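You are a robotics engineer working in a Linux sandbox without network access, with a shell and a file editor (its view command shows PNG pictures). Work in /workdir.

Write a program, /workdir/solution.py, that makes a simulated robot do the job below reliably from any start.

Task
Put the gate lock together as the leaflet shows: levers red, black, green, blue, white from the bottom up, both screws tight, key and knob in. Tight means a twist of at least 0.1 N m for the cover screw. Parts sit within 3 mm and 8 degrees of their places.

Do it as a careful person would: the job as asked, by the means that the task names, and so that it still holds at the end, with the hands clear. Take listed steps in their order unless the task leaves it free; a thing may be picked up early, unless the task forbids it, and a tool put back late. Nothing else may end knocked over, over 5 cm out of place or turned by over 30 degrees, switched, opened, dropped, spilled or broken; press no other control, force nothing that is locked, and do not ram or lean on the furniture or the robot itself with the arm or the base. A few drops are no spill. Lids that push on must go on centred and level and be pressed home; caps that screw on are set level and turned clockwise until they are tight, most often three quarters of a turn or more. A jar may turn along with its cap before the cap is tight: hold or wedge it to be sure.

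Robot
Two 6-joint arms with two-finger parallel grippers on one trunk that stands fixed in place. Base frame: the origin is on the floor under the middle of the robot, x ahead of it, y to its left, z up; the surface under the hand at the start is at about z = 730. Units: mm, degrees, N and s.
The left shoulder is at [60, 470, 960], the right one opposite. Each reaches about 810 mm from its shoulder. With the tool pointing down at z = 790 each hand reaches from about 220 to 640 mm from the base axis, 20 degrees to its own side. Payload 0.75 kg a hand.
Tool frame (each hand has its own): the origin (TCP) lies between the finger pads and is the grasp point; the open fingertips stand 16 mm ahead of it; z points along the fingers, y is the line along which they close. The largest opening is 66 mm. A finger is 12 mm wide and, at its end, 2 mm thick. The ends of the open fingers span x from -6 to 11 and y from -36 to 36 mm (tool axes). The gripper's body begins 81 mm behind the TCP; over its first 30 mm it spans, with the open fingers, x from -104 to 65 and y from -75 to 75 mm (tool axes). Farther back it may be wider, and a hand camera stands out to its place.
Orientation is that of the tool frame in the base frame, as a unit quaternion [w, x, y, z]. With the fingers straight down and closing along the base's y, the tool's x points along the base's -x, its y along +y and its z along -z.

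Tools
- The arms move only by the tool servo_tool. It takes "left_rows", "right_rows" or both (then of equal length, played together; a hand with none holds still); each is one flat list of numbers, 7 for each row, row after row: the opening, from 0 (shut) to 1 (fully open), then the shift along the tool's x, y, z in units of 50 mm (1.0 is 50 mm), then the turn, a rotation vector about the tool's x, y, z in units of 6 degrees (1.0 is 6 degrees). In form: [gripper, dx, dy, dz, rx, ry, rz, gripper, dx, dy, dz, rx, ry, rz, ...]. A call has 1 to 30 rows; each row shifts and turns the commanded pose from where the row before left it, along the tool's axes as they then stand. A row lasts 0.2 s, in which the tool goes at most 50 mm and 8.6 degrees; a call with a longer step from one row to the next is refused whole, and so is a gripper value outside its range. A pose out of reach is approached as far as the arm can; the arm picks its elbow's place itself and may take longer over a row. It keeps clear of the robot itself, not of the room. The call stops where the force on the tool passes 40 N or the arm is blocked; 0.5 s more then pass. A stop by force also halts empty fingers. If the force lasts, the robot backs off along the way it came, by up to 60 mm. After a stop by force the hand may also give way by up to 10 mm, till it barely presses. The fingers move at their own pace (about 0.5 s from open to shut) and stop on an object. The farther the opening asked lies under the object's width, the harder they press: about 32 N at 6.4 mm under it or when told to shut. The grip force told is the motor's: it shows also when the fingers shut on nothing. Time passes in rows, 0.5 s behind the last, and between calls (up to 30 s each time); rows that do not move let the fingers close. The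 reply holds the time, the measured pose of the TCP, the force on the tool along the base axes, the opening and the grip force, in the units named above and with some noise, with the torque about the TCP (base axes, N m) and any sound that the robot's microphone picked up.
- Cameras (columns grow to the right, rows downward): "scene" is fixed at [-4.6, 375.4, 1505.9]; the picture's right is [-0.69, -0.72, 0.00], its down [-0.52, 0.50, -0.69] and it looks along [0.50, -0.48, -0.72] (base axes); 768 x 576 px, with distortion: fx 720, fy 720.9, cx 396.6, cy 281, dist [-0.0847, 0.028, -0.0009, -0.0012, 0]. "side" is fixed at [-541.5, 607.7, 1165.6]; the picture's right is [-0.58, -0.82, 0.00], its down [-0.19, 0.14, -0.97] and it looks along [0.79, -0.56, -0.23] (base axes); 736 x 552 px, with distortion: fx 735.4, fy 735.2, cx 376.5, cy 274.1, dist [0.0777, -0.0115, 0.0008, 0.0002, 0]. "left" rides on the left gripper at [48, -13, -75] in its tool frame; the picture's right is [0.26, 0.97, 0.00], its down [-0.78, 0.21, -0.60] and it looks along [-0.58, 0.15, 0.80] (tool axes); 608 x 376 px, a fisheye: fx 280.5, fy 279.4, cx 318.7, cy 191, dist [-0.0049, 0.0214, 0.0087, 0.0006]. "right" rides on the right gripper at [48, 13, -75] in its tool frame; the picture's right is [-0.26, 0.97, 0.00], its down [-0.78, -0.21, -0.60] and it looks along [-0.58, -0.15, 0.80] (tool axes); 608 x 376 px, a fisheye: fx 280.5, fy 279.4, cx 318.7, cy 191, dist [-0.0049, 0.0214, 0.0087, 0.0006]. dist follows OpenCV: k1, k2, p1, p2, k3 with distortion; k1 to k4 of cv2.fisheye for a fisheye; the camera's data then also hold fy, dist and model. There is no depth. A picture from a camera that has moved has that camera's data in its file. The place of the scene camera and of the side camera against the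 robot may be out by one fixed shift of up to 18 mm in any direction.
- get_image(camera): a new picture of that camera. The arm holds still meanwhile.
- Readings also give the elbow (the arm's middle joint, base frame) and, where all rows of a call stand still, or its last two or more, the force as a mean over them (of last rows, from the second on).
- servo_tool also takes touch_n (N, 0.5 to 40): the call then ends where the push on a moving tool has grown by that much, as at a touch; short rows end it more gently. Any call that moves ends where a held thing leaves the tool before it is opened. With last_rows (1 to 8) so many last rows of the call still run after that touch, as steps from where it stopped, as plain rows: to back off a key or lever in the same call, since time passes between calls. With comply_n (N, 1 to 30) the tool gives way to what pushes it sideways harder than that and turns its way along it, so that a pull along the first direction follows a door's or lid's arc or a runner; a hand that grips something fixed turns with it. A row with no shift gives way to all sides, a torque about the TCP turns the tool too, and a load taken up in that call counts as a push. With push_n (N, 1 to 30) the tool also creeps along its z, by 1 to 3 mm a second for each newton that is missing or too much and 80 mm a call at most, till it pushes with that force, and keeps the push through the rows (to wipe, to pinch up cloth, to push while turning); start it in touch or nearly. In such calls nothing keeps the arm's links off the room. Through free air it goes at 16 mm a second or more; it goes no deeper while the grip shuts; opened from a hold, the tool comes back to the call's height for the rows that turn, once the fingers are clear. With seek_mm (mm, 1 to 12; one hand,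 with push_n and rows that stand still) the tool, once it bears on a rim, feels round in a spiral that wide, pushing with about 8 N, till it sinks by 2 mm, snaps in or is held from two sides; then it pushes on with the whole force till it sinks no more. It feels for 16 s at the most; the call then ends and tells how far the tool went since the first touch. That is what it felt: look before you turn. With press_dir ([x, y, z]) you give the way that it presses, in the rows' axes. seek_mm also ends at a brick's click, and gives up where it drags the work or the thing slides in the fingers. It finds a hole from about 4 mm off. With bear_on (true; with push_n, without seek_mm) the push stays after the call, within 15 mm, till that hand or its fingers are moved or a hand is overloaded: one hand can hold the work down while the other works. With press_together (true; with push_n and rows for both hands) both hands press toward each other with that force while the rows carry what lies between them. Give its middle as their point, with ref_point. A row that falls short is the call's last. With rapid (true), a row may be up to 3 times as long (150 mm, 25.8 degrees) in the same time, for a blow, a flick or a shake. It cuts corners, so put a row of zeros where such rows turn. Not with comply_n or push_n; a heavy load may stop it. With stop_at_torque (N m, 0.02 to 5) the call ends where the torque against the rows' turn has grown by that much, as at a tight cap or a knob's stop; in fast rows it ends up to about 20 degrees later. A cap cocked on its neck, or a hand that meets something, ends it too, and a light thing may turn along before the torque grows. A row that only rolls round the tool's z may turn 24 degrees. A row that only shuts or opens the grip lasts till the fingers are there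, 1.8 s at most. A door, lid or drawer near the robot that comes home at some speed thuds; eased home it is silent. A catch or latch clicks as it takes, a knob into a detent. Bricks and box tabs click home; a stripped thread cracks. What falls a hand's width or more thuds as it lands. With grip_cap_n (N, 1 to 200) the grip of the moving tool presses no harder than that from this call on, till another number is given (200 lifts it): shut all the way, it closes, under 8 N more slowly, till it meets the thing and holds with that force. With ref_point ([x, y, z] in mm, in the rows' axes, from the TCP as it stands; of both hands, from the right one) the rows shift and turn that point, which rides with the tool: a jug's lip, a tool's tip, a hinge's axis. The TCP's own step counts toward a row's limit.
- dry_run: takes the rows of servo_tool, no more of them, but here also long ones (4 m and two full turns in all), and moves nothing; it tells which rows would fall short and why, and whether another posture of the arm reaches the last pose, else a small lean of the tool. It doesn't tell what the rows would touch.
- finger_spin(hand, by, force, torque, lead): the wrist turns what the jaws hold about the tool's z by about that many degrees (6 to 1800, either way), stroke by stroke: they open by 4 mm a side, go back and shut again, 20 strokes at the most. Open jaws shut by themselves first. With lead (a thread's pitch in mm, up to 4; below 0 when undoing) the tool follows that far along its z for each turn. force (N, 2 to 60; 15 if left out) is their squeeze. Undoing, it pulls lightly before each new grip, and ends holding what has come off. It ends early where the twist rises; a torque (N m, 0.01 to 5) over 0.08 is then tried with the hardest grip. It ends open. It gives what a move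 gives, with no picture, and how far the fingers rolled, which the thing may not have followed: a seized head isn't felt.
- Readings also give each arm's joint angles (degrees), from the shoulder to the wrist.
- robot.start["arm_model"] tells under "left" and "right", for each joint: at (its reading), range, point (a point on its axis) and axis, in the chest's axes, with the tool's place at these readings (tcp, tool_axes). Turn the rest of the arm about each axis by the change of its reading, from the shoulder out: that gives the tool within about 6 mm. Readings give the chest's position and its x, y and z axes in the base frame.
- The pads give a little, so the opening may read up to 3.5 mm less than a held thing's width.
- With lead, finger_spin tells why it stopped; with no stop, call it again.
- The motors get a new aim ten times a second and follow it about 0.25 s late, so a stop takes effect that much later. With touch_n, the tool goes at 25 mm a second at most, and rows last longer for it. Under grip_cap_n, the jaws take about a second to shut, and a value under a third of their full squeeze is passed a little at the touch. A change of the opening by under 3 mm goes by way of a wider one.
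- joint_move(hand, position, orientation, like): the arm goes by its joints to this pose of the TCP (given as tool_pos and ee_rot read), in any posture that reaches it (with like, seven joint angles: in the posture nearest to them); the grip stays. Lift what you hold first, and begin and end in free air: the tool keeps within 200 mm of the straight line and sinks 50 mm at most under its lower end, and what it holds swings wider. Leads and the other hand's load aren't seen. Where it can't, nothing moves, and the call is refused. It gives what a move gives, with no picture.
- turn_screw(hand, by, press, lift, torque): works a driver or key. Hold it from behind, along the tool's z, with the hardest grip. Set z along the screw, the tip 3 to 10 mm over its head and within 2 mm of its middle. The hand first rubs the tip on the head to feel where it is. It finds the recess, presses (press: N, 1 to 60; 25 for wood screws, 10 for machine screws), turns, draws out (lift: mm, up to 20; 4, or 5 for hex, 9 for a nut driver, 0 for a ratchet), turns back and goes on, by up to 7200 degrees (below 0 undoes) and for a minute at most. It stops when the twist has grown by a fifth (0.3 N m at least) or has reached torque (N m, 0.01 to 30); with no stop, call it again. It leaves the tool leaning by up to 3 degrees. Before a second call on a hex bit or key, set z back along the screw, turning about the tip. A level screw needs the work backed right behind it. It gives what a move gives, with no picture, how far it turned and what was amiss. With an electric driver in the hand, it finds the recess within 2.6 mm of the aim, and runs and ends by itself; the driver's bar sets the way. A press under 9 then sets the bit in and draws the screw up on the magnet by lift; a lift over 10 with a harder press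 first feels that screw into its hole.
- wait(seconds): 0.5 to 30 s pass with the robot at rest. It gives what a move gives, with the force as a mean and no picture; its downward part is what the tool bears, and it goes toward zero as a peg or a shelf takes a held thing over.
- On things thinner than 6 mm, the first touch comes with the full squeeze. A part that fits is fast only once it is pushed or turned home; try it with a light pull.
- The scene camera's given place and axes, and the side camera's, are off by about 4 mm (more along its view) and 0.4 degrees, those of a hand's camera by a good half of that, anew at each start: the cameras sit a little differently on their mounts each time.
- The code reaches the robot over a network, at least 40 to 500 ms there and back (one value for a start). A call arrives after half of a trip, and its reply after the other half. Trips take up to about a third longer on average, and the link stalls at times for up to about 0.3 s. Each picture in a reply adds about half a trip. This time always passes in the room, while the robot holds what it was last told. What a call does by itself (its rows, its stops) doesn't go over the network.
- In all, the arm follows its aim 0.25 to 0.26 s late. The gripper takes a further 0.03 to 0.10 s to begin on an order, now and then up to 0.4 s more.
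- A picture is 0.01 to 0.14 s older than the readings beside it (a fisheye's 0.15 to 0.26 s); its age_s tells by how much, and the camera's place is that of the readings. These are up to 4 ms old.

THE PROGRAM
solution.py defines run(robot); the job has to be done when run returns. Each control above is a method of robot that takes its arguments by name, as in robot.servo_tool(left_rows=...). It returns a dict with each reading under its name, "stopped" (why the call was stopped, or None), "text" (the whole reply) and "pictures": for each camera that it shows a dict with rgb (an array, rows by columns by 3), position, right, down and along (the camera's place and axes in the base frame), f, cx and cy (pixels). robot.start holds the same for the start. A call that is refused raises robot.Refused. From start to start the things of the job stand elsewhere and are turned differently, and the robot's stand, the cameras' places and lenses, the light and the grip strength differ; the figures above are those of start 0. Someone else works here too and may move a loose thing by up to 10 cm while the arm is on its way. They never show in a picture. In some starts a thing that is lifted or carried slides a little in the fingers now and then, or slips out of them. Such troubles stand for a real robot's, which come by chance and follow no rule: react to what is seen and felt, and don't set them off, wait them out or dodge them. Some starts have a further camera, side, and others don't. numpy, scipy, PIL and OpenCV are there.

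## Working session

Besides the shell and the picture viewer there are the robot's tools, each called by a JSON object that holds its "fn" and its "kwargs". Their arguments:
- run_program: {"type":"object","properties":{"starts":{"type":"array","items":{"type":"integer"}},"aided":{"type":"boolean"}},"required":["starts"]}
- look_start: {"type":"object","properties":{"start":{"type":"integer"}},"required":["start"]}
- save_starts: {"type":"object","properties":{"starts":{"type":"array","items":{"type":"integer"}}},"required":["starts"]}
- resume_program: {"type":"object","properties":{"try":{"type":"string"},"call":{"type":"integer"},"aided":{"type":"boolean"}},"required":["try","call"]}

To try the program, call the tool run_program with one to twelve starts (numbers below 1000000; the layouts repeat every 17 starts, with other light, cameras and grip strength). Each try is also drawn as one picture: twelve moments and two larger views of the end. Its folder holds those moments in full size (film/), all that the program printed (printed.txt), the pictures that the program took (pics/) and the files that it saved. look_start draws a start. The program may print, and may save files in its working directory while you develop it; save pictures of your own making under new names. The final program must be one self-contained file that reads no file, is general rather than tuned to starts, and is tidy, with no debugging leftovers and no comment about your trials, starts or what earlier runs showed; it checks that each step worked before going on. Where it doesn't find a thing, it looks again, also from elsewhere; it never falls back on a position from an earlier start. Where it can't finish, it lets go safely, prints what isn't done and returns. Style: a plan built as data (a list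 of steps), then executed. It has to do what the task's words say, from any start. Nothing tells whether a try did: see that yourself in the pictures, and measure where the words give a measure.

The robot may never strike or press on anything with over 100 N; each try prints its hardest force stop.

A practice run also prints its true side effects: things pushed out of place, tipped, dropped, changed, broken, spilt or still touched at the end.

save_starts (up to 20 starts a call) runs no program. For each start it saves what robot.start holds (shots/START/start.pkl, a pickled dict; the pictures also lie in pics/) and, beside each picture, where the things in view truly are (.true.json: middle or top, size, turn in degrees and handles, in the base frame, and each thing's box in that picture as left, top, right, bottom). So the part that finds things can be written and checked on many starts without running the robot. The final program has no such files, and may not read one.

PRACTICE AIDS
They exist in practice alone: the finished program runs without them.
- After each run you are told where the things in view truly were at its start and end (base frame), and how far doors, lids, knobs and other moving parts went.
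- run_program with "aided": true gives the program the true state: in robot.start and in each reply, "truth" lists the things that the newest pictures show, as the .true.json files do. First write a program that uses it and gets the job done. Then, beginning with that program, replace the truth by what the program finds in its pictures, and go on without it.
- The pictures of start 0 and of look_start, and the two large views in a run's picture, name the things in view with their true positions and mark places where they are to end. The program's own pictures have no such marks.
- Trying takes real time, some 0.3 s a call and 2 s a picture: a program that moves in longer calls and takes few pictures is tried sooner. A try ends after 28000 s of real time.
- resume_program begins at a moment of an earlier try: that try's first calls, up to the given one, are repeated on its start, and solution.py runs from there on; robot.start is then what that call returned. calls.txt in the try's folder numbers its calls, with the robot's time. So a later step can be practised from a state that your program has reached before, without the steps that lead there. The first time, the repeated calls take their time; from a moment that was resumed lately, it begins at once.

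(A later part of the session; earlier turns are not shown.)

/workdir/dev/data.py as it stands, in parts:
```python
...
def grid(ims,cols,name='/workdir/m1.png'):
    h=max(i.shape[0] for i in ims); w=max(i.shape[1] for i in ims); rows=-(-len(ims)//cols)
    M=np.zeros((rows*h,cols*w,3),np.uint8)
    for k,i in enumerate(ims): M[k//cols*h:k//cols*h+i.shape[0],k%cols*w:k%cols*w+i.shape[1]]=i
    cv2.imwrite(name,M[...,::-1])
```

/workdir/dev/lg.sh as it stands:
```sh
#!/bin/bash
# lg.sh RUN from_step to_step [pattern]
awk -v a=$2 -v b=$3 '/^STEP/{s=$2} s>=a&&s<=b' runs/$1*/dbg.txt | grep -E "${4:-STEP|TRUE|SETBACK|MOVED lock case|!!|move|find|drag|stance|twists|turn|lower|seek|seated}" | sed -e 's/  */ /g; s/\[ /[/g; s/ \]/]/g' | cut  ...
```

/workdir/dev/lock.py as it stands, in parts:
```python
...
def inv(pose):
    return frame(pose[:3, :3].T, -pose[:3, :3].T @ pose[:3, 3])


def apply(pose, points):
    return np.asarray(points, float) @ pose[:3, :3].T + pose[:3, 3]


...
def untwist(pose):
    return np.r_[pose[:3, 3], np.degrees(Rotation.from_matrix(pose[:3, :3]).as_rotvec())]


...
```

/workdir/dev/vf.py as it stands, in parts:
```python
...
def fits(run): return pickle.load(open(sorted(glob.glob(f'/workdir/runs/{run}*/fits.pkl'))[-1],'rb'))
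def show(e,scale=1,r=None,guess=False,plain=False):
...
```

```bash
cd /workdir; dev/lg.sh 043_start18 14 15 "STEP|TRUE|SETBACK|MOVED|!!|move|find|drag|stance|twist|turn|lower|seated|lineup|adjusted|aim|reach|grip|#|approach" | head -170; ls runs/043_start18 runs/043_start18/film; cat runs/043_start18/*.txt | grep -v "^ " | grep -iE "side|true|moved|turn" | head -30
```

```text
STEP 14 put the second screw in call 581 t 773.2
 move right lean 21 w 11 cost 1.8 True [251.4 124.56 730.] [372.61 -131.32 749.06]
 #261 c584 SCREW 0.68/82 [0.59 0.74 -0.53 0.03 -0.11 0.17]
 #262 c584 SCREW 0.68/80 [0.57 0.73 -0.51 -0. -0.09 0.53]
 approach 5 [1.32 -0.66 -0.57] [0.01 0.24 0.42]
 lower [2.06 0.18 0.82] [-1.1 -3.8 0.2]
 reach [2.06 0.18 0.82]
 grip right 0 -> 9.8 33.0
 #263 c593 SCREW 0.68/80 [-1.46 0.18 -0.02 -1.63 -1.97 0.54]
 #264 c593 SCREW 0.75/83 [-3.97 -0.58 6.78 -2.3 0.6 1.16]
 move right lean 22 w 11 cost 0.7 True [253.09 131.73 780.78] [372.61 -131.32 749.06]
 #265 c595 SCREW 0.60/67 [-0.16 -0.2 0.46 -0.19 0.08 0.11]
 #266 c595 SCREW 0.65/74 [2.24 0.22 -5.08 -0.57 -2.62 -0.79]
 #267 c595 COVER 0.60/710 [-0.34 0.72 0.44 0.5 0.03 0.]
 #268 c595 COVER 0.60/710 [-0.34 0.73 0.44 0.51 0.03 0.]
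 aim [-1.29 2.05 44.84 -3.09 3.14 89.58]
 approach 15 [-2.03 0.45 -2.82] [-0.01 0.57 0.14]
 #269 c597 SCREW 0.63/70 [-0.27 -0.16 0.67 0.04 0.4 -0.03]
 #270 c597 SCREW 0.67/79 [2.42 0.31 -5.61 0.07 -2. -0.83]
 #271 c597 COVER 0.70/724 [0.22 -0.29 -0.75 -0.02 -0.11 0.08]
 #272 c597 COVER 0.71/726 [0.22 -0.29 -0.75 -0.03 -0.11 0.08]
 aim [-0.58 -1.8 21.9 -3.49 1.96 89.79]
 approach 5 [-0.29 -0.75 -4.11] [0.26 0.23 0.05]
 lineup [-0.06 0.78 1.9] [2. 3.2 -2.2] [55. 28. 106. -31. 37. 73.]
 lower [4.44 2.27 8.42] [0.4 -1.1 12.6]
 approach 15 [-2.56 -1.49 -2.79] [0.22 0.25 -0.46]
 #273 c606 SCREW 0.43/50 [-0.62 -0.64 -0.79 1.93 0.7 -0.48]
 #274 c606 SCREW 0.55/75 [-0.15 0.14 -4.17 2.24 13.51 -2.24]
 #275 c606 COVER 0.72/726 [-0.11 -0.06 0.76 0.01 0.1 -0.12]
 #276 c606 COVER 0.72/726 [-0.11 -0.06 0.76 0.01 0.1 -0.12]
 aim [2.32 -10.37 26.88 -16. 9.53 90.16]
 approach 5 [-0.19 -1.37 -2.97] [0.09 0.2 0.]
 approach 5 [-0.45 0.89 -1.11] [0.24 0.14 -0.12]
 lineup [1.49 1.26 1.4] [-1.4 -0.8 5.4] [59. 28. 114. -64. 32. 110.]
 lower [2.11 1.05 11.93] [-1.2 -2.4 10.8]
 approach 15 [1.43 -2.17 -1.4] [0.07 -0.01 -0.06]
 #277 c617 SCREW 0.53/74 [0.06 -0.09 -0.6 0.69 2.22 -0.57]
 #278 c617 SCREW 0.56/79 [0.23 0.01 -1.01 0.6 2.39 -1.16]
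 #279 c617 COVER 0.65/756 [-0.22 -0.23 -0.53 -0.12 -0.06 -0.1]
 #280 c617 COVER 0.65/757 [-0.23 -0.26 -0.54 -0.13 -0.06 -0.08]
 aim [3.5 -0.06 24.86 -5.12 2.55 90.02]
 approach 5 [-0.59 -0.76 0.09] [-0.03 0.1 -0.06]
 lineup [1.14 0.94 1.79] [-0.4 -1.8 5.5] [60. 28. 115. -69. 32. 116.]
 lower [1.77 1.42 12.86] [-0.9 -1.7 9.6]
 approach 15 [-1.26 -0.5 -0.85] [0.14 -0.24 0.05]
 #281 c625 SCREW 0.53/76 [-0.31 -0.1 -0.43 0.17 5.59 -0.24]
 #282 c625 SCREW 0.64/86 [-4.04 -0.38 -4.78 1.21 -13.82 -0.35]
 #283 c625 COVER 0.64/781 [-0.46 -0.04 0.01 -0.01 -0.05 0.28]
 #284 c625 COVER 0.64/778 [-0.46 -0.06 0.02 0. -0.06 0.27]
 aim [0.24 4.92 31.72 9.56 -11.57 88.82]
 approach 5 [0.69 2.5 1.09] [-0.18 0.23 0.03]
 approach 5 [0.63 1.72 2.75] [-0.44 -0.15 -0.01]
 lineup [3.54 1.51 5.82] [0.6 0.4 7.7] [54. 28. 108. -30. 31. 74.]
 lower [2.93 0.89 16.47] [0.7 -1.7 9.3]
 approach 15 [-0.28 -2.68 -4.52] [0.26 0.14 -0.02]
 #285 c636 SCREW 0.45/59 [0.46 0.09 0.47 -0.1 -1.14 -0.03]
 #286 c636 SCREW 0.62/97 [7.22 0.51 -1.15 -0.31 20.84 -0.48]
 #287 c636 COVER 0.73/713 [-0.28 0.38 0.22 0.22 -0.02 -0.31]
 #288 c636 COVER 0.73/713 [-0.28 0.38 0.22 0.22 -0.02 -0.31]
 aim [2.44 -12.38 19.62 -19.3 18.34 89.66]
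 approach 5 [1.2 -0.77 1.36] [0.18 -0.06 -0.1]
 approach 5 [0.34 -1.14 0.73] [-0.08 0.19 0.26]
 lineup [0.58 -1.27 1.32] [1.3 0.4 1.2] [61. 30. 116. -80. 35. 128.]
 lower [0.63 -0.87 0.64] [-5.3 -6.9 6.1]
 grip right 16 -> 15.7 0.1
 #289 c648 COVER 0.57/491 [0.21 0.96 -0.83 0.24 -0.2 -0.38]
 #290 c648 COVER 0.54/465 [-0.16 2.55 -1.04 -0.33 -0.18 -0.08]
 #291 c648 SCREW 0.52/48 [-0.82 0.43 0.37 -0.02 -0.05 -0.07]
 #292 c648 SCREW 0.71/56 [3.13 -0.36 -3.13 -0.38 -2.51 2.22]
 seated second screw None [66.87 -42.76 -10.57 -0. 0. 90.]
 TRUE 14 second screw [array([-68.6, 42.1, 25. , -116.]), array([65.5, -42.9, 31. , -148.])]
STEP 15 tighten the second screw call 648 t 852.2
 stance right 2 460
 #293 c651 COVER 0.36/294 [-0.27 -4.23 -0.42 0.07 -0.73 -1.48]
 #294 c651 COVER 0.45/384 [-2.67 -4.34 -0.86 -1.6 -1.27 2.11]
 approach 4 [-0.45 0.97 -1.12] [-0.01 0. 0.08]
 grip right 0 -> 9.5 33.3
 grip right 21 -> 20.6 0.0
 #295 c661 COVER 0.29/258 [9.99 0.45 2.11 -0.91 -0.59 -3.14]
 #296 c661 COVER 0.29/258 [10. 0.52 2.1 -0.9 -0.58 -3.15]
 SETBACK 661 the cover isn't where it was
 grip left 26.2 -> 26.1 0.2
 #297 c670 COVER 0.79/946 [-1.22 1.11 -0.17 -0.79 -0.01 -0.44]
 #298 c670 COVER 0.80/755 [-0.19 -0.48 -0.49 -0.45 -0.35 0.]
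 #299 c670 COVER 0.76/686 [0.09 -0.73 0.84 0.16 -0.62 0.08]
 find cover True [409.3 -62.25 759.4 0. 0. -84.06]
 stance right 2 460
 #300 c673 COVER 0.69/587 [0. -1.07 1.34 0.91 -0.78 0.48]
 #301 c673 COVER 0.70/592 [-0.02 -1.07 1.38 0.96 -0.8 0.5]
 approach 4 [0.05 1.35 -2.73] [0.17 -0.05 0.08]
 grip right 0 -> 9.7 33.1
 grip right 21 -> 21.5 0.0
 #302 c683 COVER 0.71/601 [2.09 -1.3 0.14 0.23 -0.18 -0.03]
 #303 c683 COVER 0.71/602 [2.09 -1.3 0.14 0.23 -0.2 -0.03]
 approach 4 [-0.53 0.31 -0.93] [0.12 -0.12 0.21]
 grip right 0 -> 9.7 33.1
 grip right 21 -> 20.3 0.2
 #304 c693 COVER 0.71/594 [0.32 -0.45 0.3 0.1 0.1 0.1]
 #305 c693 COVER 0.72/595 [0.32 -0.46 0.3 0.1 0.1 0.1]
 approach 4 [-0.47 -1.5 -2.84] [-0.18 -0.04 0.06]
 grip right 0 -> 9.6 33.2
 grip right 21 -> 20.6 0.1
 #306 c703 COVER 0.72/612 [0.7 -0.47 0.04 -0.01 -0. 0.07]
 #307 c703 COVER 0.72/613 [0.7 -0.47 0.04 -0.01 -0.01 0.07]
 approach 4 [-0.32 2.03 0.14] [0.01 0.21 0.08]
 grip right 0 -> 9.3 32.7
 grip right 21 -> 21.5 0.3
 #308 c713 COVER 0.72/620 [0.41 -0.59 0.1 0.04 -0. 0.22]
 #309 c713 COVER 0.72/619 [0.41 -0.59 0.1 0.04 -0. 0.22]
 approach 4 [-0.26 0.01 -2.16] [0.12 -0.2 0.16]
 grip right 0 -> 9.1 33.3
 grip right 21 -> 21.2 0.1
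 #310 c723 COVER 0.71/610 [0.66 0.16 -0.5 -0.07 -0.02 -0.07]
 #311 c723 COVER 0.71/606 [0.66 0.16 -0.5 -0.07 -0.01 -0.07]
 approach 4 [-0.77 0.11 -2.67] [-0.13 -0.29 0.24]
 grip right 0 -> 8.9 33.0
 grip right 21 -> 21.1 0.1
 #312 c733 COVER 0.60/534 [1.62 -0.99 1.34 0.25 -0.78 0.12]
 #313 c733 COVER 0.59/531 [1.76 -1.09 1.34 0.37 -0.76 0.2]
 approach 4 [-0.54 -0.45 -1.32] [-0.18 0.05 -0.1]
 grip right 0 -> 9.3 32.5
 twist 0.131 61 [0.8 -0.3 5.4] [([408.0, -69.0, 748.0], -84.0), ([444.0, 3.0, 755.0], -115.0), ([372.0, -139.0, 755.0], -77.0)]
 grip right 21 -> 21.0 0.0
 #314 c747 COVER 0.60/497 [0.41 -0.11 0.42 -0.18 -0.31 -0.02]
 #315 c747 COVER 0.60/498 [0.41 -0.11 0.42 -0.17 -0.31 -0.02]
 approach 4 [0.05 0.66 -0.03] [-0.23 -0.06 -0.03]
 grip right 0 -> 0.1 25.4
 SETBACK 752 the fingers missed the second screw
 grip right 5.1 -> 6.0 0.1
 stance right 2 453
 #316 c757 COVER 0.63/464 [-0.15 0.61 0.14 -0.41 0.01 -0.12]
 #317 c757 COVER 0.63/464 [-0.15 0.61 0.14 -0.41 0.01 -0.12]
 approach 4 [0.17 1.79 2.94] [0.17 -0.29 -0.12]
 grip right 0 -> 0.0 26.2
 SETBACK 762 the fingers missed the second screw
 stance right 2 454
 #318 c766 COVER 0.64/517 [-0.14 -0.07 0.11 -0.33 0.12 -0.01]
 #319 c766 COVER 0.64/517 [-0.13 -0.08 0.12 -0.33 0.12 -0.]
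 approach 4 [0.47 1.18 0.82] [-0.14 0.1 0.17]
 grip right 0 -> 0.0 26.3
 SETBACK 771 the fingers missed the second screw
 stance right 2 454
 #320 c775 COVER 0.64/504 [0.11 -0.23 0.1 -0. -0.04 0.09]
 #321 c775 COVER 0.64/504 [0.15 -0.25 0.11 0.02 -0.04 0.1]
 approach 4 [0.51 0.63 0.75] [-0.14 -0.12 0.12]
 grip right 0 -> 0.0 26.1
 SETBACK 780 the fingers missed the second screw
 TRUE 15 second screw [array([-67.8, 43.3, 25. , -115.]), array([66. , -42.1, 25. , -159.])]
runs/043_start18:
calls.pkl
calls.txt
ck0.pkl
ck1.pkl
ck10.pkl
ck11.pkl
ck12.pkl
ck13.pkl
ck14.pkl
ck15.pkl
ck2.pkl
ck3.pkl
ck4.pkl
ck5.pkl
ck6.pkl
ck7.pkl
ck8.pkl
ck9.pkl
ck99.pkl
dbg.txt
film
film.png
fits.pkl
pics
printed.txt
solution.py
start.pkl

runs/043_start18/film:
00_0s.png
01_65s.png
02_103s.png
03_131s.png
04_182s.png
05_252s.png
06_353s.png
07_489s.png
08_671s.png
09_784s.png
10_915s.png
11_1053s.png
```

```bash
cd /workdir/dev; cat vf.py; python3 vf.py 043_start18 314,316,320,293,295,300 1.0; cat ../runs/043_start18/calls.txt | tail -5
```

```text
"""view logged fits: vf.py run ids [scale] [radius]"""
from util import *
import sys,lock
TH={t.name:t.shape for t in lock_parts()}
def shp(n): return getattr(lock,n,None) or TH.get(n)
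class FA: 
    def __init__(s,e): s.q=np.zeros(6); s.width=e['width']; s.e=e; s.mount=inv(e['tool'])@e['pose']; s.hand=e['hand']
    def true_pose(s,q): return s.e['tool']
def pic(e): return Picture(FA(e),dict(rgb=e['rgb'],f=280.5,fy=279.4,cx=318.7,cy=191.,dist=np.array([-0.0049,0.0214,0.0087,0.0006])))
def fits(run): return pickle.load(open(sorted(glob.glob(f'/workdir/runs/{run}*/fits.pkl'))[-1],'rb'))
def show(e,scale=1,r=None,guess=False,plain=False):
    p=pic(e); im=cv2.resize(p.rgb,None,fx=scale,fy=scale,interpolation=cv2.INTER_CUBIC); sh=shp(e['name'])
    if p.rgb.mean()<200: im=(255*(im/255.)**0.7).astype(np.uint8)
    sol=[(shp(n),T) for n,T in e['solids'] if shp(n)]+p.fingers()
    for T,col in ([(e['guess'],(255,0,0))] if guess else [])+([] if plain else [(e['fit'],(0,255,0))]):
        for u in p.outline(sh,T,sol)[1]:
            x,y=np.round((u+.5)*scale-.5).astype(int); im[y:y+1+(scale>2),x:x+1+(scale>2)]=col
    if r:
        x,y=(np.clip(p.project(apply(e['fit'],sh.middle)),0,(607,375))*scale).astype(int); R=int(r*scale)
        im=cv2.copyMakeBorder(im,R,R,R,R,cv2.BORDER_CONSTANT)[y:y+2*R,x:x+2*R].copy()
    cv2.putText(im,f"{e['name']} {e['score']:.2f}",(3,14),0,.5,(255,255,0),1); return im
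if __name__=='__main__':
    L=fits(sys.argv[1]); ids=sys.argv[2].split(','); sc=float(sys.argv[3]) if len(sys.argv)>3 else 1; r=int(sys.argv[4]) if len(sys.argv)>4 else None
    ims=[show(L[int(i.strip('pg'))],sc,r,'g' in i,'p' in i) for i in ids]
    grid(ims,min(len(ims),max(1,1830//ims[0].shape[1])))
778 1045.7 s servo_tool
779 1046.8 s servo_tool
780 1047.9 s servo_tool
781 1049.6 s servo_tool
782 1052.8 s servo_tool
```

View /workdir/m1.png

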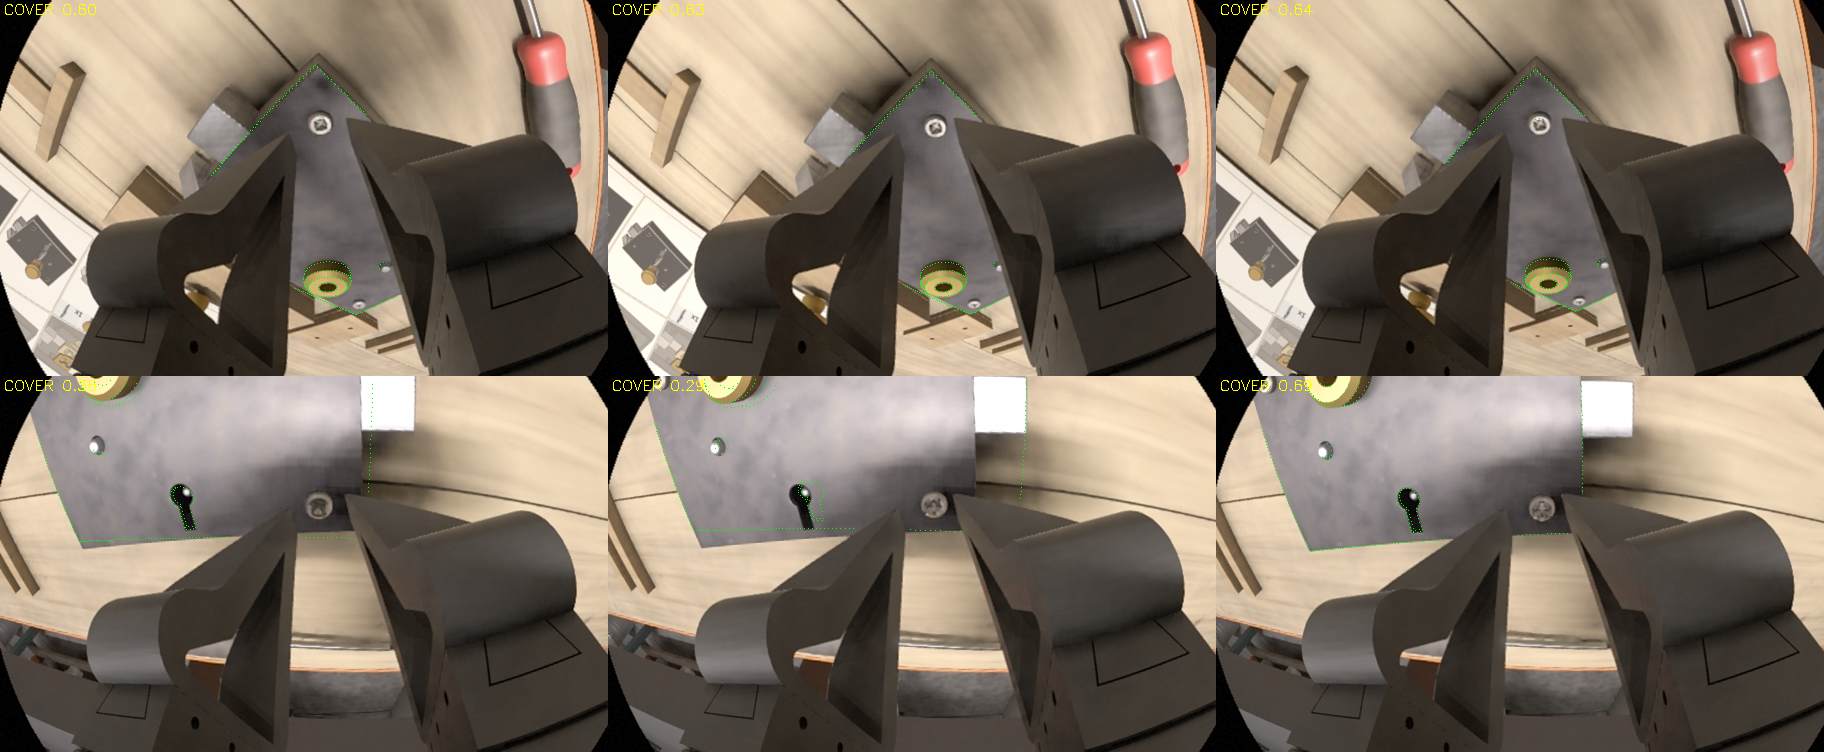

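```bash
cd /workdir/dev; cat > z1.py <<'E'
from vf import *
L=fits('043_start18')
ims=[]
for i in (312,314,316,320):
    e=L[i]; im=show(e,4); ims.append(im[150:800,900:1700])
    T=inv(e['fit'])@e['tool']; print(i, apply(T,(0,0,16)), untwist(e['fit']))
grid(ims,2)
E
python3 z1.py; cat c4.py; python3 c4.py 043_start18 733 781
```

```text
312 [ 65.02 -42.02  25.16] [405.75 -68.41 761.99  -0.08  -2.32 -83.18]
314 [ 65.1  -43.48  21.6 ] [405.59 -68.79 762.37  -0.46  -2.44 -83.22]
316 [ 69.9  -43.15  23.97] [406.08 -68.52 762.48  -0.8   -2.13 -83.35]
320 [ 68.26 -44.01  25.45] [405.67 -68.47 762.61  -1.03  -1.81 -83.27]
import pickle,sys,glob,numpy as np
np.set_printoptions(precision=1,suppress=True,linewidth=220)
C=pickle.load(open(sorted(glob.glob(f'/workdir/runs/{sys.argv[1]}*/calls.pkl'))[-1],'rb'))
for c in C:
    if int(sys.argv[2])<=c['call']<=int(sys.argv[3]):
        a=c['aims'][-1] if len(c['aims']) else c['aim0']
        print(c['call'],c['hand'][0],len(c['aims']),c['rest'],'q',c['q'],'lag',a-c['q'],'dir',c['direction'].astype(int),'p',c['pose'][:3,3],'F',c['force'].round(),'ls',c['lagstate'][[1,2,7,8,12,13,14]])
734 r 1 0 q [ 45.3  34.   93.6   2.6  52.8 -22.5] lag [-0.1 -1.  -0.6  0.4  0.2 -0.2] dir [-1  1 -1  1  1 -1] p [ 372.  -140.1  792.7] F [-2. -2. -0.] ls [ 1.3  1.  -1.6 -0.5  0.   0.   0. ]
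735 r 1 0 q [ 45.5  33.7  93.9   2.6  51.5 -22.2] lag [ 0.3 -2.5  0.5 -0.6 -0.4  0.4] dir [ 1 -1  1 -1 -1  1] p [ 373.4 -136.5  793.9] F [ 2.  3. -1.] ls [ 1.3  1.  -1.6 -0.5  0.   0.   0. ]
736 r 1 0 q [ 45.8  34.2  95.1   1.6  49.8 -21.5] lag [ 0.2 -0.7  0.  -0.3 -0.1  0.4] dir [ 1  1  1 -1 -1  1] p [ 371.1 -138.7  785.8] F [-0.  1.  1.] ls [ 1.3  1.  -1.6 -0.5  0.   0.   0. ]
737 r 1 0 q [ 46.3  34.6  95.1   0.6  49.2 -20.4] lag [ 0.  -0.9  0.6 -0.  -0.8  0. ] dir [ 1  1  1 -1 -1  1] p [ 370.9 -137.5  782.4] F [1. 1. 1.] ls [ 1.3  1.  -1.6 -0.5  0.   0.   0. ]
738 r 0 1 q [ 46.3  34.5  95.4   0.5  48.8 -20.2] lag [ 0.1 -0.7 -0.   0.  -0.2 -0.1] dir [ 1  1  1 -1 -1  1] p [ 370.3 -138.3  781.2] F [1. 0. 6.] ls [ 1.3  1.  -1.6 -0.5  0.   0.   0. ]
744 r 0 1 q [46.5 34.5 95.6  0.4 48.5 60.7] lag [-0.1 -0.7 -0.1  0.2  0.1  1. ] dir [ 1  1  1 -1 -1  1] p [ 369.5 -138.4  780.8] F [-1. -0. -0.] ls [ 1.3  1.  -1.6 -0.5  0.   0.   0. ]
745 r 1 0 q [46.5 32.  95.5  0.4 50.8 60.8] lag [-0.  -2.  -0.8  0.   0.2 -0.1] dir [ 0 -1 -1  0  1  0] p [ 369.1 -138.6  801.1] F [ 0.  0. -1.] ls [ 1.3  1.  -1.6 -0.5  0.   0.   0. ]
748 r 1 0 q [ 45.6  33.5  94.3   2.5  52.2 -22. ] lag [-0.4 -0.7 -1.2  0.5  0.9 -0.8] dir [-1  1 -1  1  1 -1] p [ 369.5 -139.4  793.7] F [-2. -3.  0.] ls [ 1.3  1.  -1.6 -0.5  0.   0.   0. ]
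749 r 1 0 q [ 45.6  33.9  94.2   2.2  51.6 -21.8] lag [ 0.  -0.8  0.3 -0.2 -0.4 -0.1] dir [ 0  1  1 -1 -1  0] p [ 371.4 -138.8  791.3] F [-0. -0.  1.] ls [ 1.3  1.  -1.6 -0.5  0.   0.   0. ]
750 r 1 0 q [ 45.8  34.   94.9   1.7  50.  -21.5] lag [ 0.2 -1.7  0.3 -0.4 -0.3  0.4] dir [ 1  0  1 -1 -1  1] p [ 371.6 -138.   788. ] F [ 2.  2. -1.] ls [ 1.3  1.  -1.6 -0.5  0.   0.   0. ]
751 r 1 0 q [ 46.1  34.2  95.5   0.8  48.7 -20.4] lag [ 0.2 -0.7  0.3 -0.2 -0.3  0. ] dir [ 1  1  1 -1 -1  1] p [ 371.3 -138.4  783.4] F [0. 0. 1.] ls [ 1.3  1.  -1.6 -0.5  0.   0.   0. ]
752 r 0 1 q [ 46.4  34.1  95.6   0.6  48.6 -20.4] lag [-0.1 -0.6  0.1  0.  -0.1  0.1] dir [ 1  1  1 -1 -1  1] p [ 370.1 -137.2  783.6] F [ 0. -0.  8.] ls [ 1.3  1.  -1.6 -0.5  0.   0.   0. ]
753 r 0 1 q [ 46.3  34.1  95.6   0.7  48.4 -20.5] lag [-0.  -0.6  0.1 -0.1  0.1  0.2] dir [ 1  1  1 -1 -1  1] p [ 370.7 -136.8  783.7] F [ 1.  2. -0.] ls [ 1.3  1.  -1.6 -0.5  0.   0.   0. ]
754 r 3 1 q [ 46.4  29.1  94.8   0.7  54.  -20.6] lag [-0.  -2.  -0.8 -0.   0.2  0.1] dir [ 0 -1 -1  0  1  0] p [ 370.4 -136.7  827.1] F [-1. -0. -2.] ls [ 1.3  1.  -1.6 -0.5  0.   0.   0. ]
755 r 4 1 q [45.9 31.3 95.4  0.8 51.7 -0.9] lag [ 0.  -0.9  0.3 -0.  -0.1  0.4] dir [-1  1  1  0 -1  1] p [ 371.8 -141.1  806.8] F [1. 0. 1.] ls [ 1.3  1.  -1.6 -0.5  0.   0.   0. ]
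758 r 1 0 q [ 45.3  33.5  93.8   2.8  52.9 -22.5] lag [-0.2 -0.6 -0.8  0.2  0.4 -0.3] dir [-1  1 -1  1  1 -1] p [ 371.7 -139.2  796.4] F [-2. -3.  1.] ls [ 1.3  0.9 -1.6 -0.5  0.   0.   0. ]
759 r 1 0 q [ 45.5  34.   93.8   2.4  51.8 -22.5] lag [ 0.3 -1.   0.6 -0.4 -0.5  0.7] dir [ 1  1  1 -1 -1  1] p [ 373.  -137.5  792. ] F [1. 0. 1.] ls [ 1.3  1.  -1.6 -0.5  0.   0.   0. ]
760 r 1 0 q [ 46.   33.6  94.8   1.3  50.1 -21.1] lag [-0.  -2.3  0.2 -0.  -0.3  0. ] dir [ 1 -1  1 -1 -1  1] p [ 371.9 -136.6  791.4] F [ 2.  2. -2.] ls [ 1.3  1.  -1.6 -0.5  0.   0.   0. ]
761 r 1 0 q [ 46.   33.9  96.1   0.7  48.5 -20.7] lag [ 0.3 -0.4 -0.4 -0.1  0.1  0.3] dir [ 1  1  1 -1 -1  1] p [ 370.8 -140.3  784. ] F [1. 1. 2.] ls [ 1.3  1.  -1.6 -0.5  0.   0.   0. ]
762 r 0 1 q [ 46.2  33.9  96.1   0.3  48.4 -20.3] lag [ 0.1 -0.4 -0.5  0.3  0.1 -0.1] dir [ 1  1  1 -1 -1  1] p [ 370.3 -140.4  783.3] F [-0.  1.  4.] ls [ 1.3  1.  -1.6 -0.5  0.   0.   0. ]
763 r 3 1 q [ 46.2  29.   95.6   0.4  53.8 -20.3] lag [ 0.  -2.1 -1.1 -0.1  0.5 -0.1] dir [ 0 -1 -1  0  1  0] p [ 369.1 -141.4  824.2] F [ 1.  1. -2.] ls [ 1.3  1.  -1.6 -0.5  0.   0.   0. ]
764 r 4 1 q [46.1 31.3 95.3  0.8 51.8 -0.6] lag [-0.2 -1.  -0.4  0.1 -0.   0.1] dir [-1  1 -1  1 -1  1] p [ 370.6 -139.2  807. ] F [-2. -3.  0.] ls [ 1.3  1.  -1.6 -0.5  0.   0.   0. ]
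767 r 1 0 q [ 45.3  33.7  93.5   2.8  53.2 -22.6] lag [-0.1 -0.8 -0.5  0.2  0.  -0.2] dir [-1  1 -1  1  1 -1] p [ 371.8 -139.1  796.1] F [-2. -2.  0.] ls [ 1.3  1.  -1.6 -0.5  0.   0.   0. ]
768 r 1 0 q [ 45.4  33.7  93.9   2.3  51.6 -22.1] lag [ 0.4 -1.6  0.4 -0.3 -0.3  0.3] dir [ 1  0  1 -1 -1  1] p [ 373.9 -137.9  794.1] F [1. 0. 1.] ls [ 1.3  1.  -1.6 -0.5  0.   0.   0. ]
769 r 1 0 q [ 45.9  34.   94.4   1.5  50.5 -21.1] lag [ 0.1 -0.8  0.6 -0.2 -0.7  0. ] dir [ 1  1  1 -1 -1  1] p [ 372.2 -136.9  789.4] F [-0.  0.  1.] ls [ 1.3  1.  -1.6 -0.5  0.   0.   0. ]
770 r 1 0 q [ 46.   34.2  95.4   1.   49.  -21. ] lag [ 0.3 -0.7  0.3 -0.4 -0.4  0.6] dir [ 1  1  1 -1 -1  1] p [ 372.  -138.5  784.5] F [-0. -0.  1.] ls [ 1.3  1.  -1.6 -0.5  0.   0.   0. ]
771 r 0 1 q [ 46.1  34.3  95.4   0.5  48.9 -20.4] lag [ 0.1 -0.8  0.2  0.2 -0.3 -0.2] dir [ 1  1  1 -1 -1  1] p [ 371.8 -139.   783.5] F [-0. -0.  6.] ls [ 1.3  1.  -1.6 -0.5  0.   0.   0. ]
772 r 3 1 q [ 46.1  29.1  94.9   0.2  54.1 -20.1] lag [-0.  -2.  -1.2  0.3  0.6 -0.3] dir [ 0 -1 -1  0  1  0] p [ 371.4 -140.2  825.5] F [ 1.  0. -2.] ls [ 1.3  1.  -1.6 -0.5  0.   0.   0. ]
773 r 4 1 q [46.1 31.1 95.4  0.5 51.8 -0.4] lag [-0.2 -0.8  0.1  0.4 -0.  -0.1] dir [-1  1  1  1 -1  1] p [ 370.8 -140.   807.9] F [0. 1. 1.] ls [ 1.3  1.  -1.6 -0.5  0.   0.   0. ]
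776 r 1 0 q [ 45.3  33.5  93.7   2.8  53.  -22.7] lag [-0.2 -0.7 -0.7  0.2  0.2 -0. ] dir [-1  1 -1  1  1 -1] p [ 371.3 -139.3  796.3] F [-3. -1.  1.] ls [ 1.3  1.  -1.6 -0.5  0.   0.   0. ]
777 r 1 0 q [ 45.6  33.6  94.1   2.   51.6 -21.8] lag [ 0.2 -0.6  0.3  0.  -0.3 -0. ] dir [ 1  1  1 -1 -1  1] p [ 372.5 -138.   793.8] F [1. 0. 0.] ls [ 1.3  1.  -1.6 -0.5  0.   0.   0. ]
778 r 1 0 q [ 45.8  33.8  94.8   1.6  50.2 -21.3] lag [ 0.2 -0.6  0.3 -0.3 -0.3  0.2] dir [ 1  1  1 -1 -1  1] p [ 372.1 -137.7  789.5] F [ 1. -0.  0.] ls [ 1.3  1.  -1.6 -0.5  0.   0.   0. ]
779 r 1 0 q [ 46.1  34.1  95.5   0.6  49.  -20.3] lag [ 0.2 -0.6  0.3 -0.1 -0.5 -0.1] dir [ 1  1  1 -1 -1  1] p [ 371.4 -138.8  784.8] F [1. 1. 2.] ls [ 1.3  1.  -1.6 -0.5  0.   0.   0. ]
780 r 0 1 q [ 46.1  34.1  95.8   0.6  48.5 -20.4] lag [ 0.2 -0.6 -0.1 -0.1  0.1  0.1] dir [ 1  1  1 -1 -1  1] p [ 371.4 -139.1  783.6] F [1. 1. 0.] ls [ 1.3  1.  -1.6 -0.5  0.   0.   0. ]
781 r 3 1 q [ 46.1  29.1  94.9   0.6  54.  -20.4] lag [-0.  -2.1 -0.8  0.   0.4 -0. ] dir [ 0 -1 -1  0  1  0] p [ 371.2 -138.9  826.3] F [ 1.  1. -1.] ls [ 1.3  1.  -1.6 -0.5  0.   0.   0. ]
```

View /workdir/m1.png

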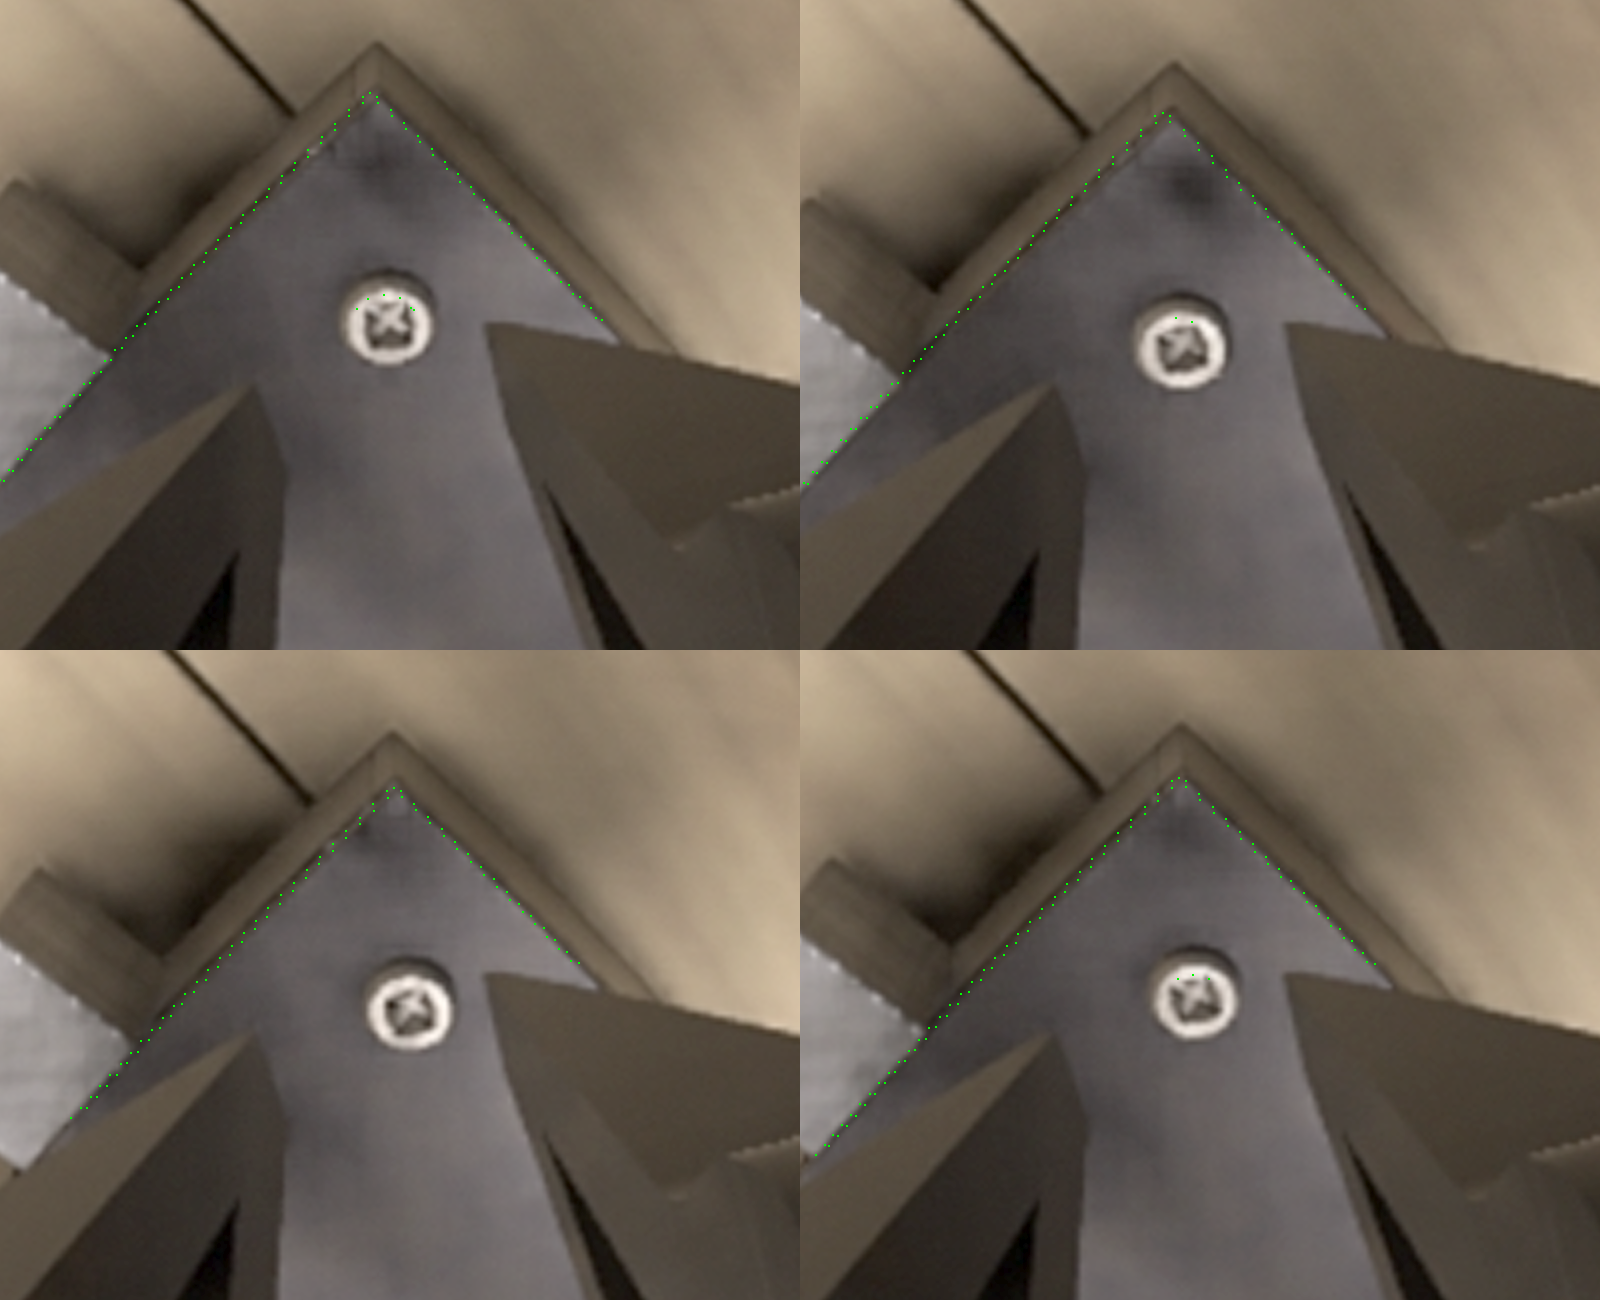

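```bash
cd /workdir; grep -il "seek" runs/*/dbg.txt runs/*/printed.txt runs/*/solution.py 2>/dev/null | tr '\n' ' '; echo; grep -ih "seek\|spiral\|felt" runs/*/dbg.txt runs/*/printed.txt | cut -c1-330 | head -40; ls dev
```

```text
runs/021_start1/dbg.txt runs/022_start1/dbg.txt runs/037_start1/dbg.txt runs/037_start2/dbg.txt runs/021_start1/solution.py runs/022_start1/solution.py runs/023_start1/solution.py runs/024_start1/solution.py runs/025_start1/solution.py runs/026_start1/solution.py runs/027_start1/solution.py runs/028_start1/solution.py runs/029_start1/solution.py runs/030_start1/solution.py runs/031_start1/solution.py runs/032_start1/solution.py runs/033_start1/solution.py runs/034_start1/solution.py runs/035_start1/solution.py runs/036_start1/solution.py runs/036_start2/solution.py runs/036_start3/solution.py runs/036_start4/solution.py runs/037_start1/solution.py runs/037_start2/solution.py runs/037_start3/solution.py runs/037_start5/solution.py runs/038_start1/solution.py runs/039_start1/solution.py runs/040_start1/solution.py runs/041_start1/solution.py runs/042_start1/solution.py 
  press (4, 2) {'seek_mm': 3} [ 0.14 -3.58 -1.11] [ 3.5 -1.   5.6] ['time: 111.2', 'the left tool went since the first touch: [0.2, -3.5, -0.7]']
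  press (4, 2) {'seek_mm': 3} [-0.87  0.26 -0.46] [ 4.  -3.6  4. ] ['time: 139.8', 'the left tool went since the first touch: [-1.0, 0.3, -0.3]']
  press (4, 2) {'seek_mm': 3} [ 3.44  2.62 -0.3 ] [-0.6 -2.8  0.6] ['time: 168.3', 'the left tool went since the first touch: [3.6, 2.5, -0.3]']
  press (4, 2) {'seek_mm': 3} [ 0.59  0.94 -0.03] [0.9 1.2 0.5] ['time: 197.7', 'the left tool went since the first touch: [0.8, 0.9, -0.1]']
  press (4, 2) {'seek_mm': 3} [ 2.66 -3.3  -5.33] [-6.2  8.6  8.2] ['time: 108.3', 'the left tool went since the first touch: [2.6, -1.7, -0.1]']
  seek (4, 3) [-1.17 -2.35  0.15] [ 3.9 -5.2  4.9] ['time: 502.8', 'the left tool went since the first touch: [-1.2, -2.0, 0.1]']
  seek (4, 3) [ 1.49 -3.1  -2.69] [2.2 0.2 4. ] ['time: 147.2', 'the right tool went since the first touch: [1.5, -2.9, -2.8]']
__pycache__
bundle.py
c1.py
c2.py
c3.py
c4.py
cal.pkl
cam.py
caseD.pkl
caseT.pkl
colours.pkl
d1.py
d2.py
data.py
dry.py
ed.py
ex.py
f1.py
f2.py
f3.py
f4.py
g1.py
g2.py
g3.py
g4.py
g5.py
h1.py
harness.py
k1.py
k2.py
k3.py
k4.py
kin.py
l1.py
l2.py
l3.py
l4.py
lg.sh
lock.py
models0.py
mont.py
o1
o2
openmask.pkl
p1.py
p2.py
p3.py
pf.py
rackT.pkl
rect.py
s1.py
sc0.pkl
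sc1.pkl
sc10.pkl
sc11.pkl
sc12.pkl
sc13.pkl
sc14.pkl
sc15.pkl
sc16.pkl
sc2.pkl
sc3.pkl
sc4.pkl
sc5.pkl
sc6.pkl
sc7.pkl
sc8.pkl
sc9.pkl
shape.py
showidx.py
showlog.py
sim.py
sim2.py
t1.py
t2.py
t3.py
t4.py
t5.py
t6.py
t7.py
t8.py
t9.py
util.py
v2.py
vf.py
w1.py
w2.py
w3.py
w4.py
x0.py
x1.py
x10.py
x11.py
x12.py
x13.py
x2.py
x3.py
x4.py
x5.py
x6.py
x7.py
x8.py
x9.py
z1.py
```

```bash
cd /workdir/dev; python3 c4.py 043_start18 403 424 | cut -c1-150; python3 vf.py 043_start18 213,214,219,223,263,264,269,270,273,274,281,282 4 55
```

```text
404 l 1 0 q [-50.5  48.1  64.   -2.4  51.4   4.3] lag [ 0.3 -0.4 -1.   0.   0.3  0.1] dir [-1  1 -1  1  1 -1] p [437.4  10.9 812.6] F [-3.  2.  0.] ls
406 l 1 0 q [-50.   49.1  62.8  -2.8  52.5   4.9] lag [ 0.2 -0.2 -1.2  0.   0.4 -0.2] dir [ 1  1 -1 -1  1  1] p [440.2  12.9 808.5] F [-3.  3.  0.] ls
407 l 1 0 q [-50.   50.2  61.4  -2.   53.5   4.3] lag [-0.3 -0.4 -0.9  0.4  0.1 -0.4] dir [-1  1 -1  1  1 -1] p [441.8  13.9 803.1] F [-2.  4.  2.] ls
408 l 1 0 q [-50.5  51.2  60.4  -0.9  54.1   3.4] lag [-0.1 -0.3 -1.   0.1  0.3 -0.1] dir [-1  1 -1  1  1 -1] p [440.8  12.3 798. ] F [-3.  3.  0.] ls
409 l 1 0 q [-50.5  51.9  59.5  -0.9  54.3   3.2] lag [ 0.2 -0.7 -0.1 -0.2 -0.6  0.2] dir [ 1  1 -1 -1 -1  0] p [442.5  11.  795.3] F [-3.  3.  0.] ls
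410 l 1 0 q [-50.5  51.9  59.8  -0.9  53.4   3.2] lag [ 0.2 -0.4  0.5 -0.3 -0.1  0.3] dir [ 1  1  1 -1 -1  1] p [443.1   9.8 794.4] F [ 1. -1.  8.] ls
411 l 1 0 q [-50.5  52.   59.8  -0.9  53.5   3.2] lag [ 0.2 -0.3  0.6 -0.3 -0.4  0.4] dir [ 1  1  1 -1 -1  1] p [443.1   9.9 794.4] F [ 1. -1.  6.] ls
412 l 2 1 q [-50.5  50.2  58.2  -0.8  57.    3. ] lag [ 0.  -2.7 -0.   0.2 -0.5 -0.1] dir [ 0 -1 -1  1  1 -1] p [443.3   9.1 818.7] F [ 1. -0. -2.] ls
413 l 1 0 q [-50.   48.5  63.2  -2.9  52.5   4.5] lag [ 0.4 -2.5  0.3 -0.7 -0.7  0.9] dir [ 1 -1  1 -1 -1  1] p [439.8  13.8 812.1] F [ 4. -3. -2.] ls
415 l 1 0 q [-49.9  48.   65.7  -3.1  48.9   5. ] lag [ 0.2 -2.3  0.   0.  -0.3  0. ] dir [ 1 -1  1 -1 -1  1] p [440.7  13.8 806.9] F [ 3. -4. -2.] ls
416 l 1 0 q [-50.1  48.6  65.1  -2.2  49.1   4.2] lag [-0.2 -0.2 -1.3  0.3  0.5 -0. ] dir [-1  1 -1  1  1 -1] p [440.9  14.2 802.2] F [-3.  2.  0.] ls
417 l 1 0 q [-50.3  49.8  63.6  -1.4  49.9   3.9] lag [-0.3 -0.4 -0.9  0.4  0.5 -0.4] dir [-1  1 -1  1  1 -1] p [442.7  12.6 797.7] F [-2.  3.  2.] ls
418 l 1 0 q [-50.4  50.3  63.3  -1.2  49.9   3.6] lag [-0.1 -0.5 -0.1  0.2 -0.3 -0.1] dir [-1  1  0  1 -1 -1] p [442.   12.  794.6] F [-1.  3.  2.] ls
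419 l 1 0 q [-50.4  50.5  63.8  -1.2  48.7   3.6] lag [-0.  -0.5 -0.1 -0.   0.5  0. ] dir [ 0  1  1  0 -1  0] p [442.9  11.9 790.4] F [ 3. -3.  1.] ls
420 l 1 0 q [-50.4  50.8  63.5  -1.2  49.    3.5] lag [-0.2 -0.3 -0.6 -0.   0.1  0.2] dir [-1  1 -1  0  1  0] p [442.9  12.1 789.2] F [-1.  2.  2.] ls
421 l 1 0 q [-50.4  51.1  63.5  -1.2  48.8   3.7] lag [-0.2 -0.4  0.3 -0.  -0.3  0.1] dir [-1  1  1  0 -1  1] p [443.   12.  786.5] F [ 2. -3.  3.] ls
422 l 0 1 q [-50.5  51.3  64.1  -1.1  48.7   3.7] lag [-0.1 -0.6 -0.3 -0.1 -0.2  0.1] dir [-1  1  1  0 -1  1] p [439.9  14.  781. ] F [0. 1. 7.] ls [ 
423 l 3 1 q [-50.5  47.8  62.7  -1.   53.7   3.6] lag [ 0.  -2.5 -0.5  0.3 -0.1 -0.3] dir [ 0 -1 -1  1  1 -1] p [439.6  13.4 821. ] F [-0. -0. -1.] ls
```

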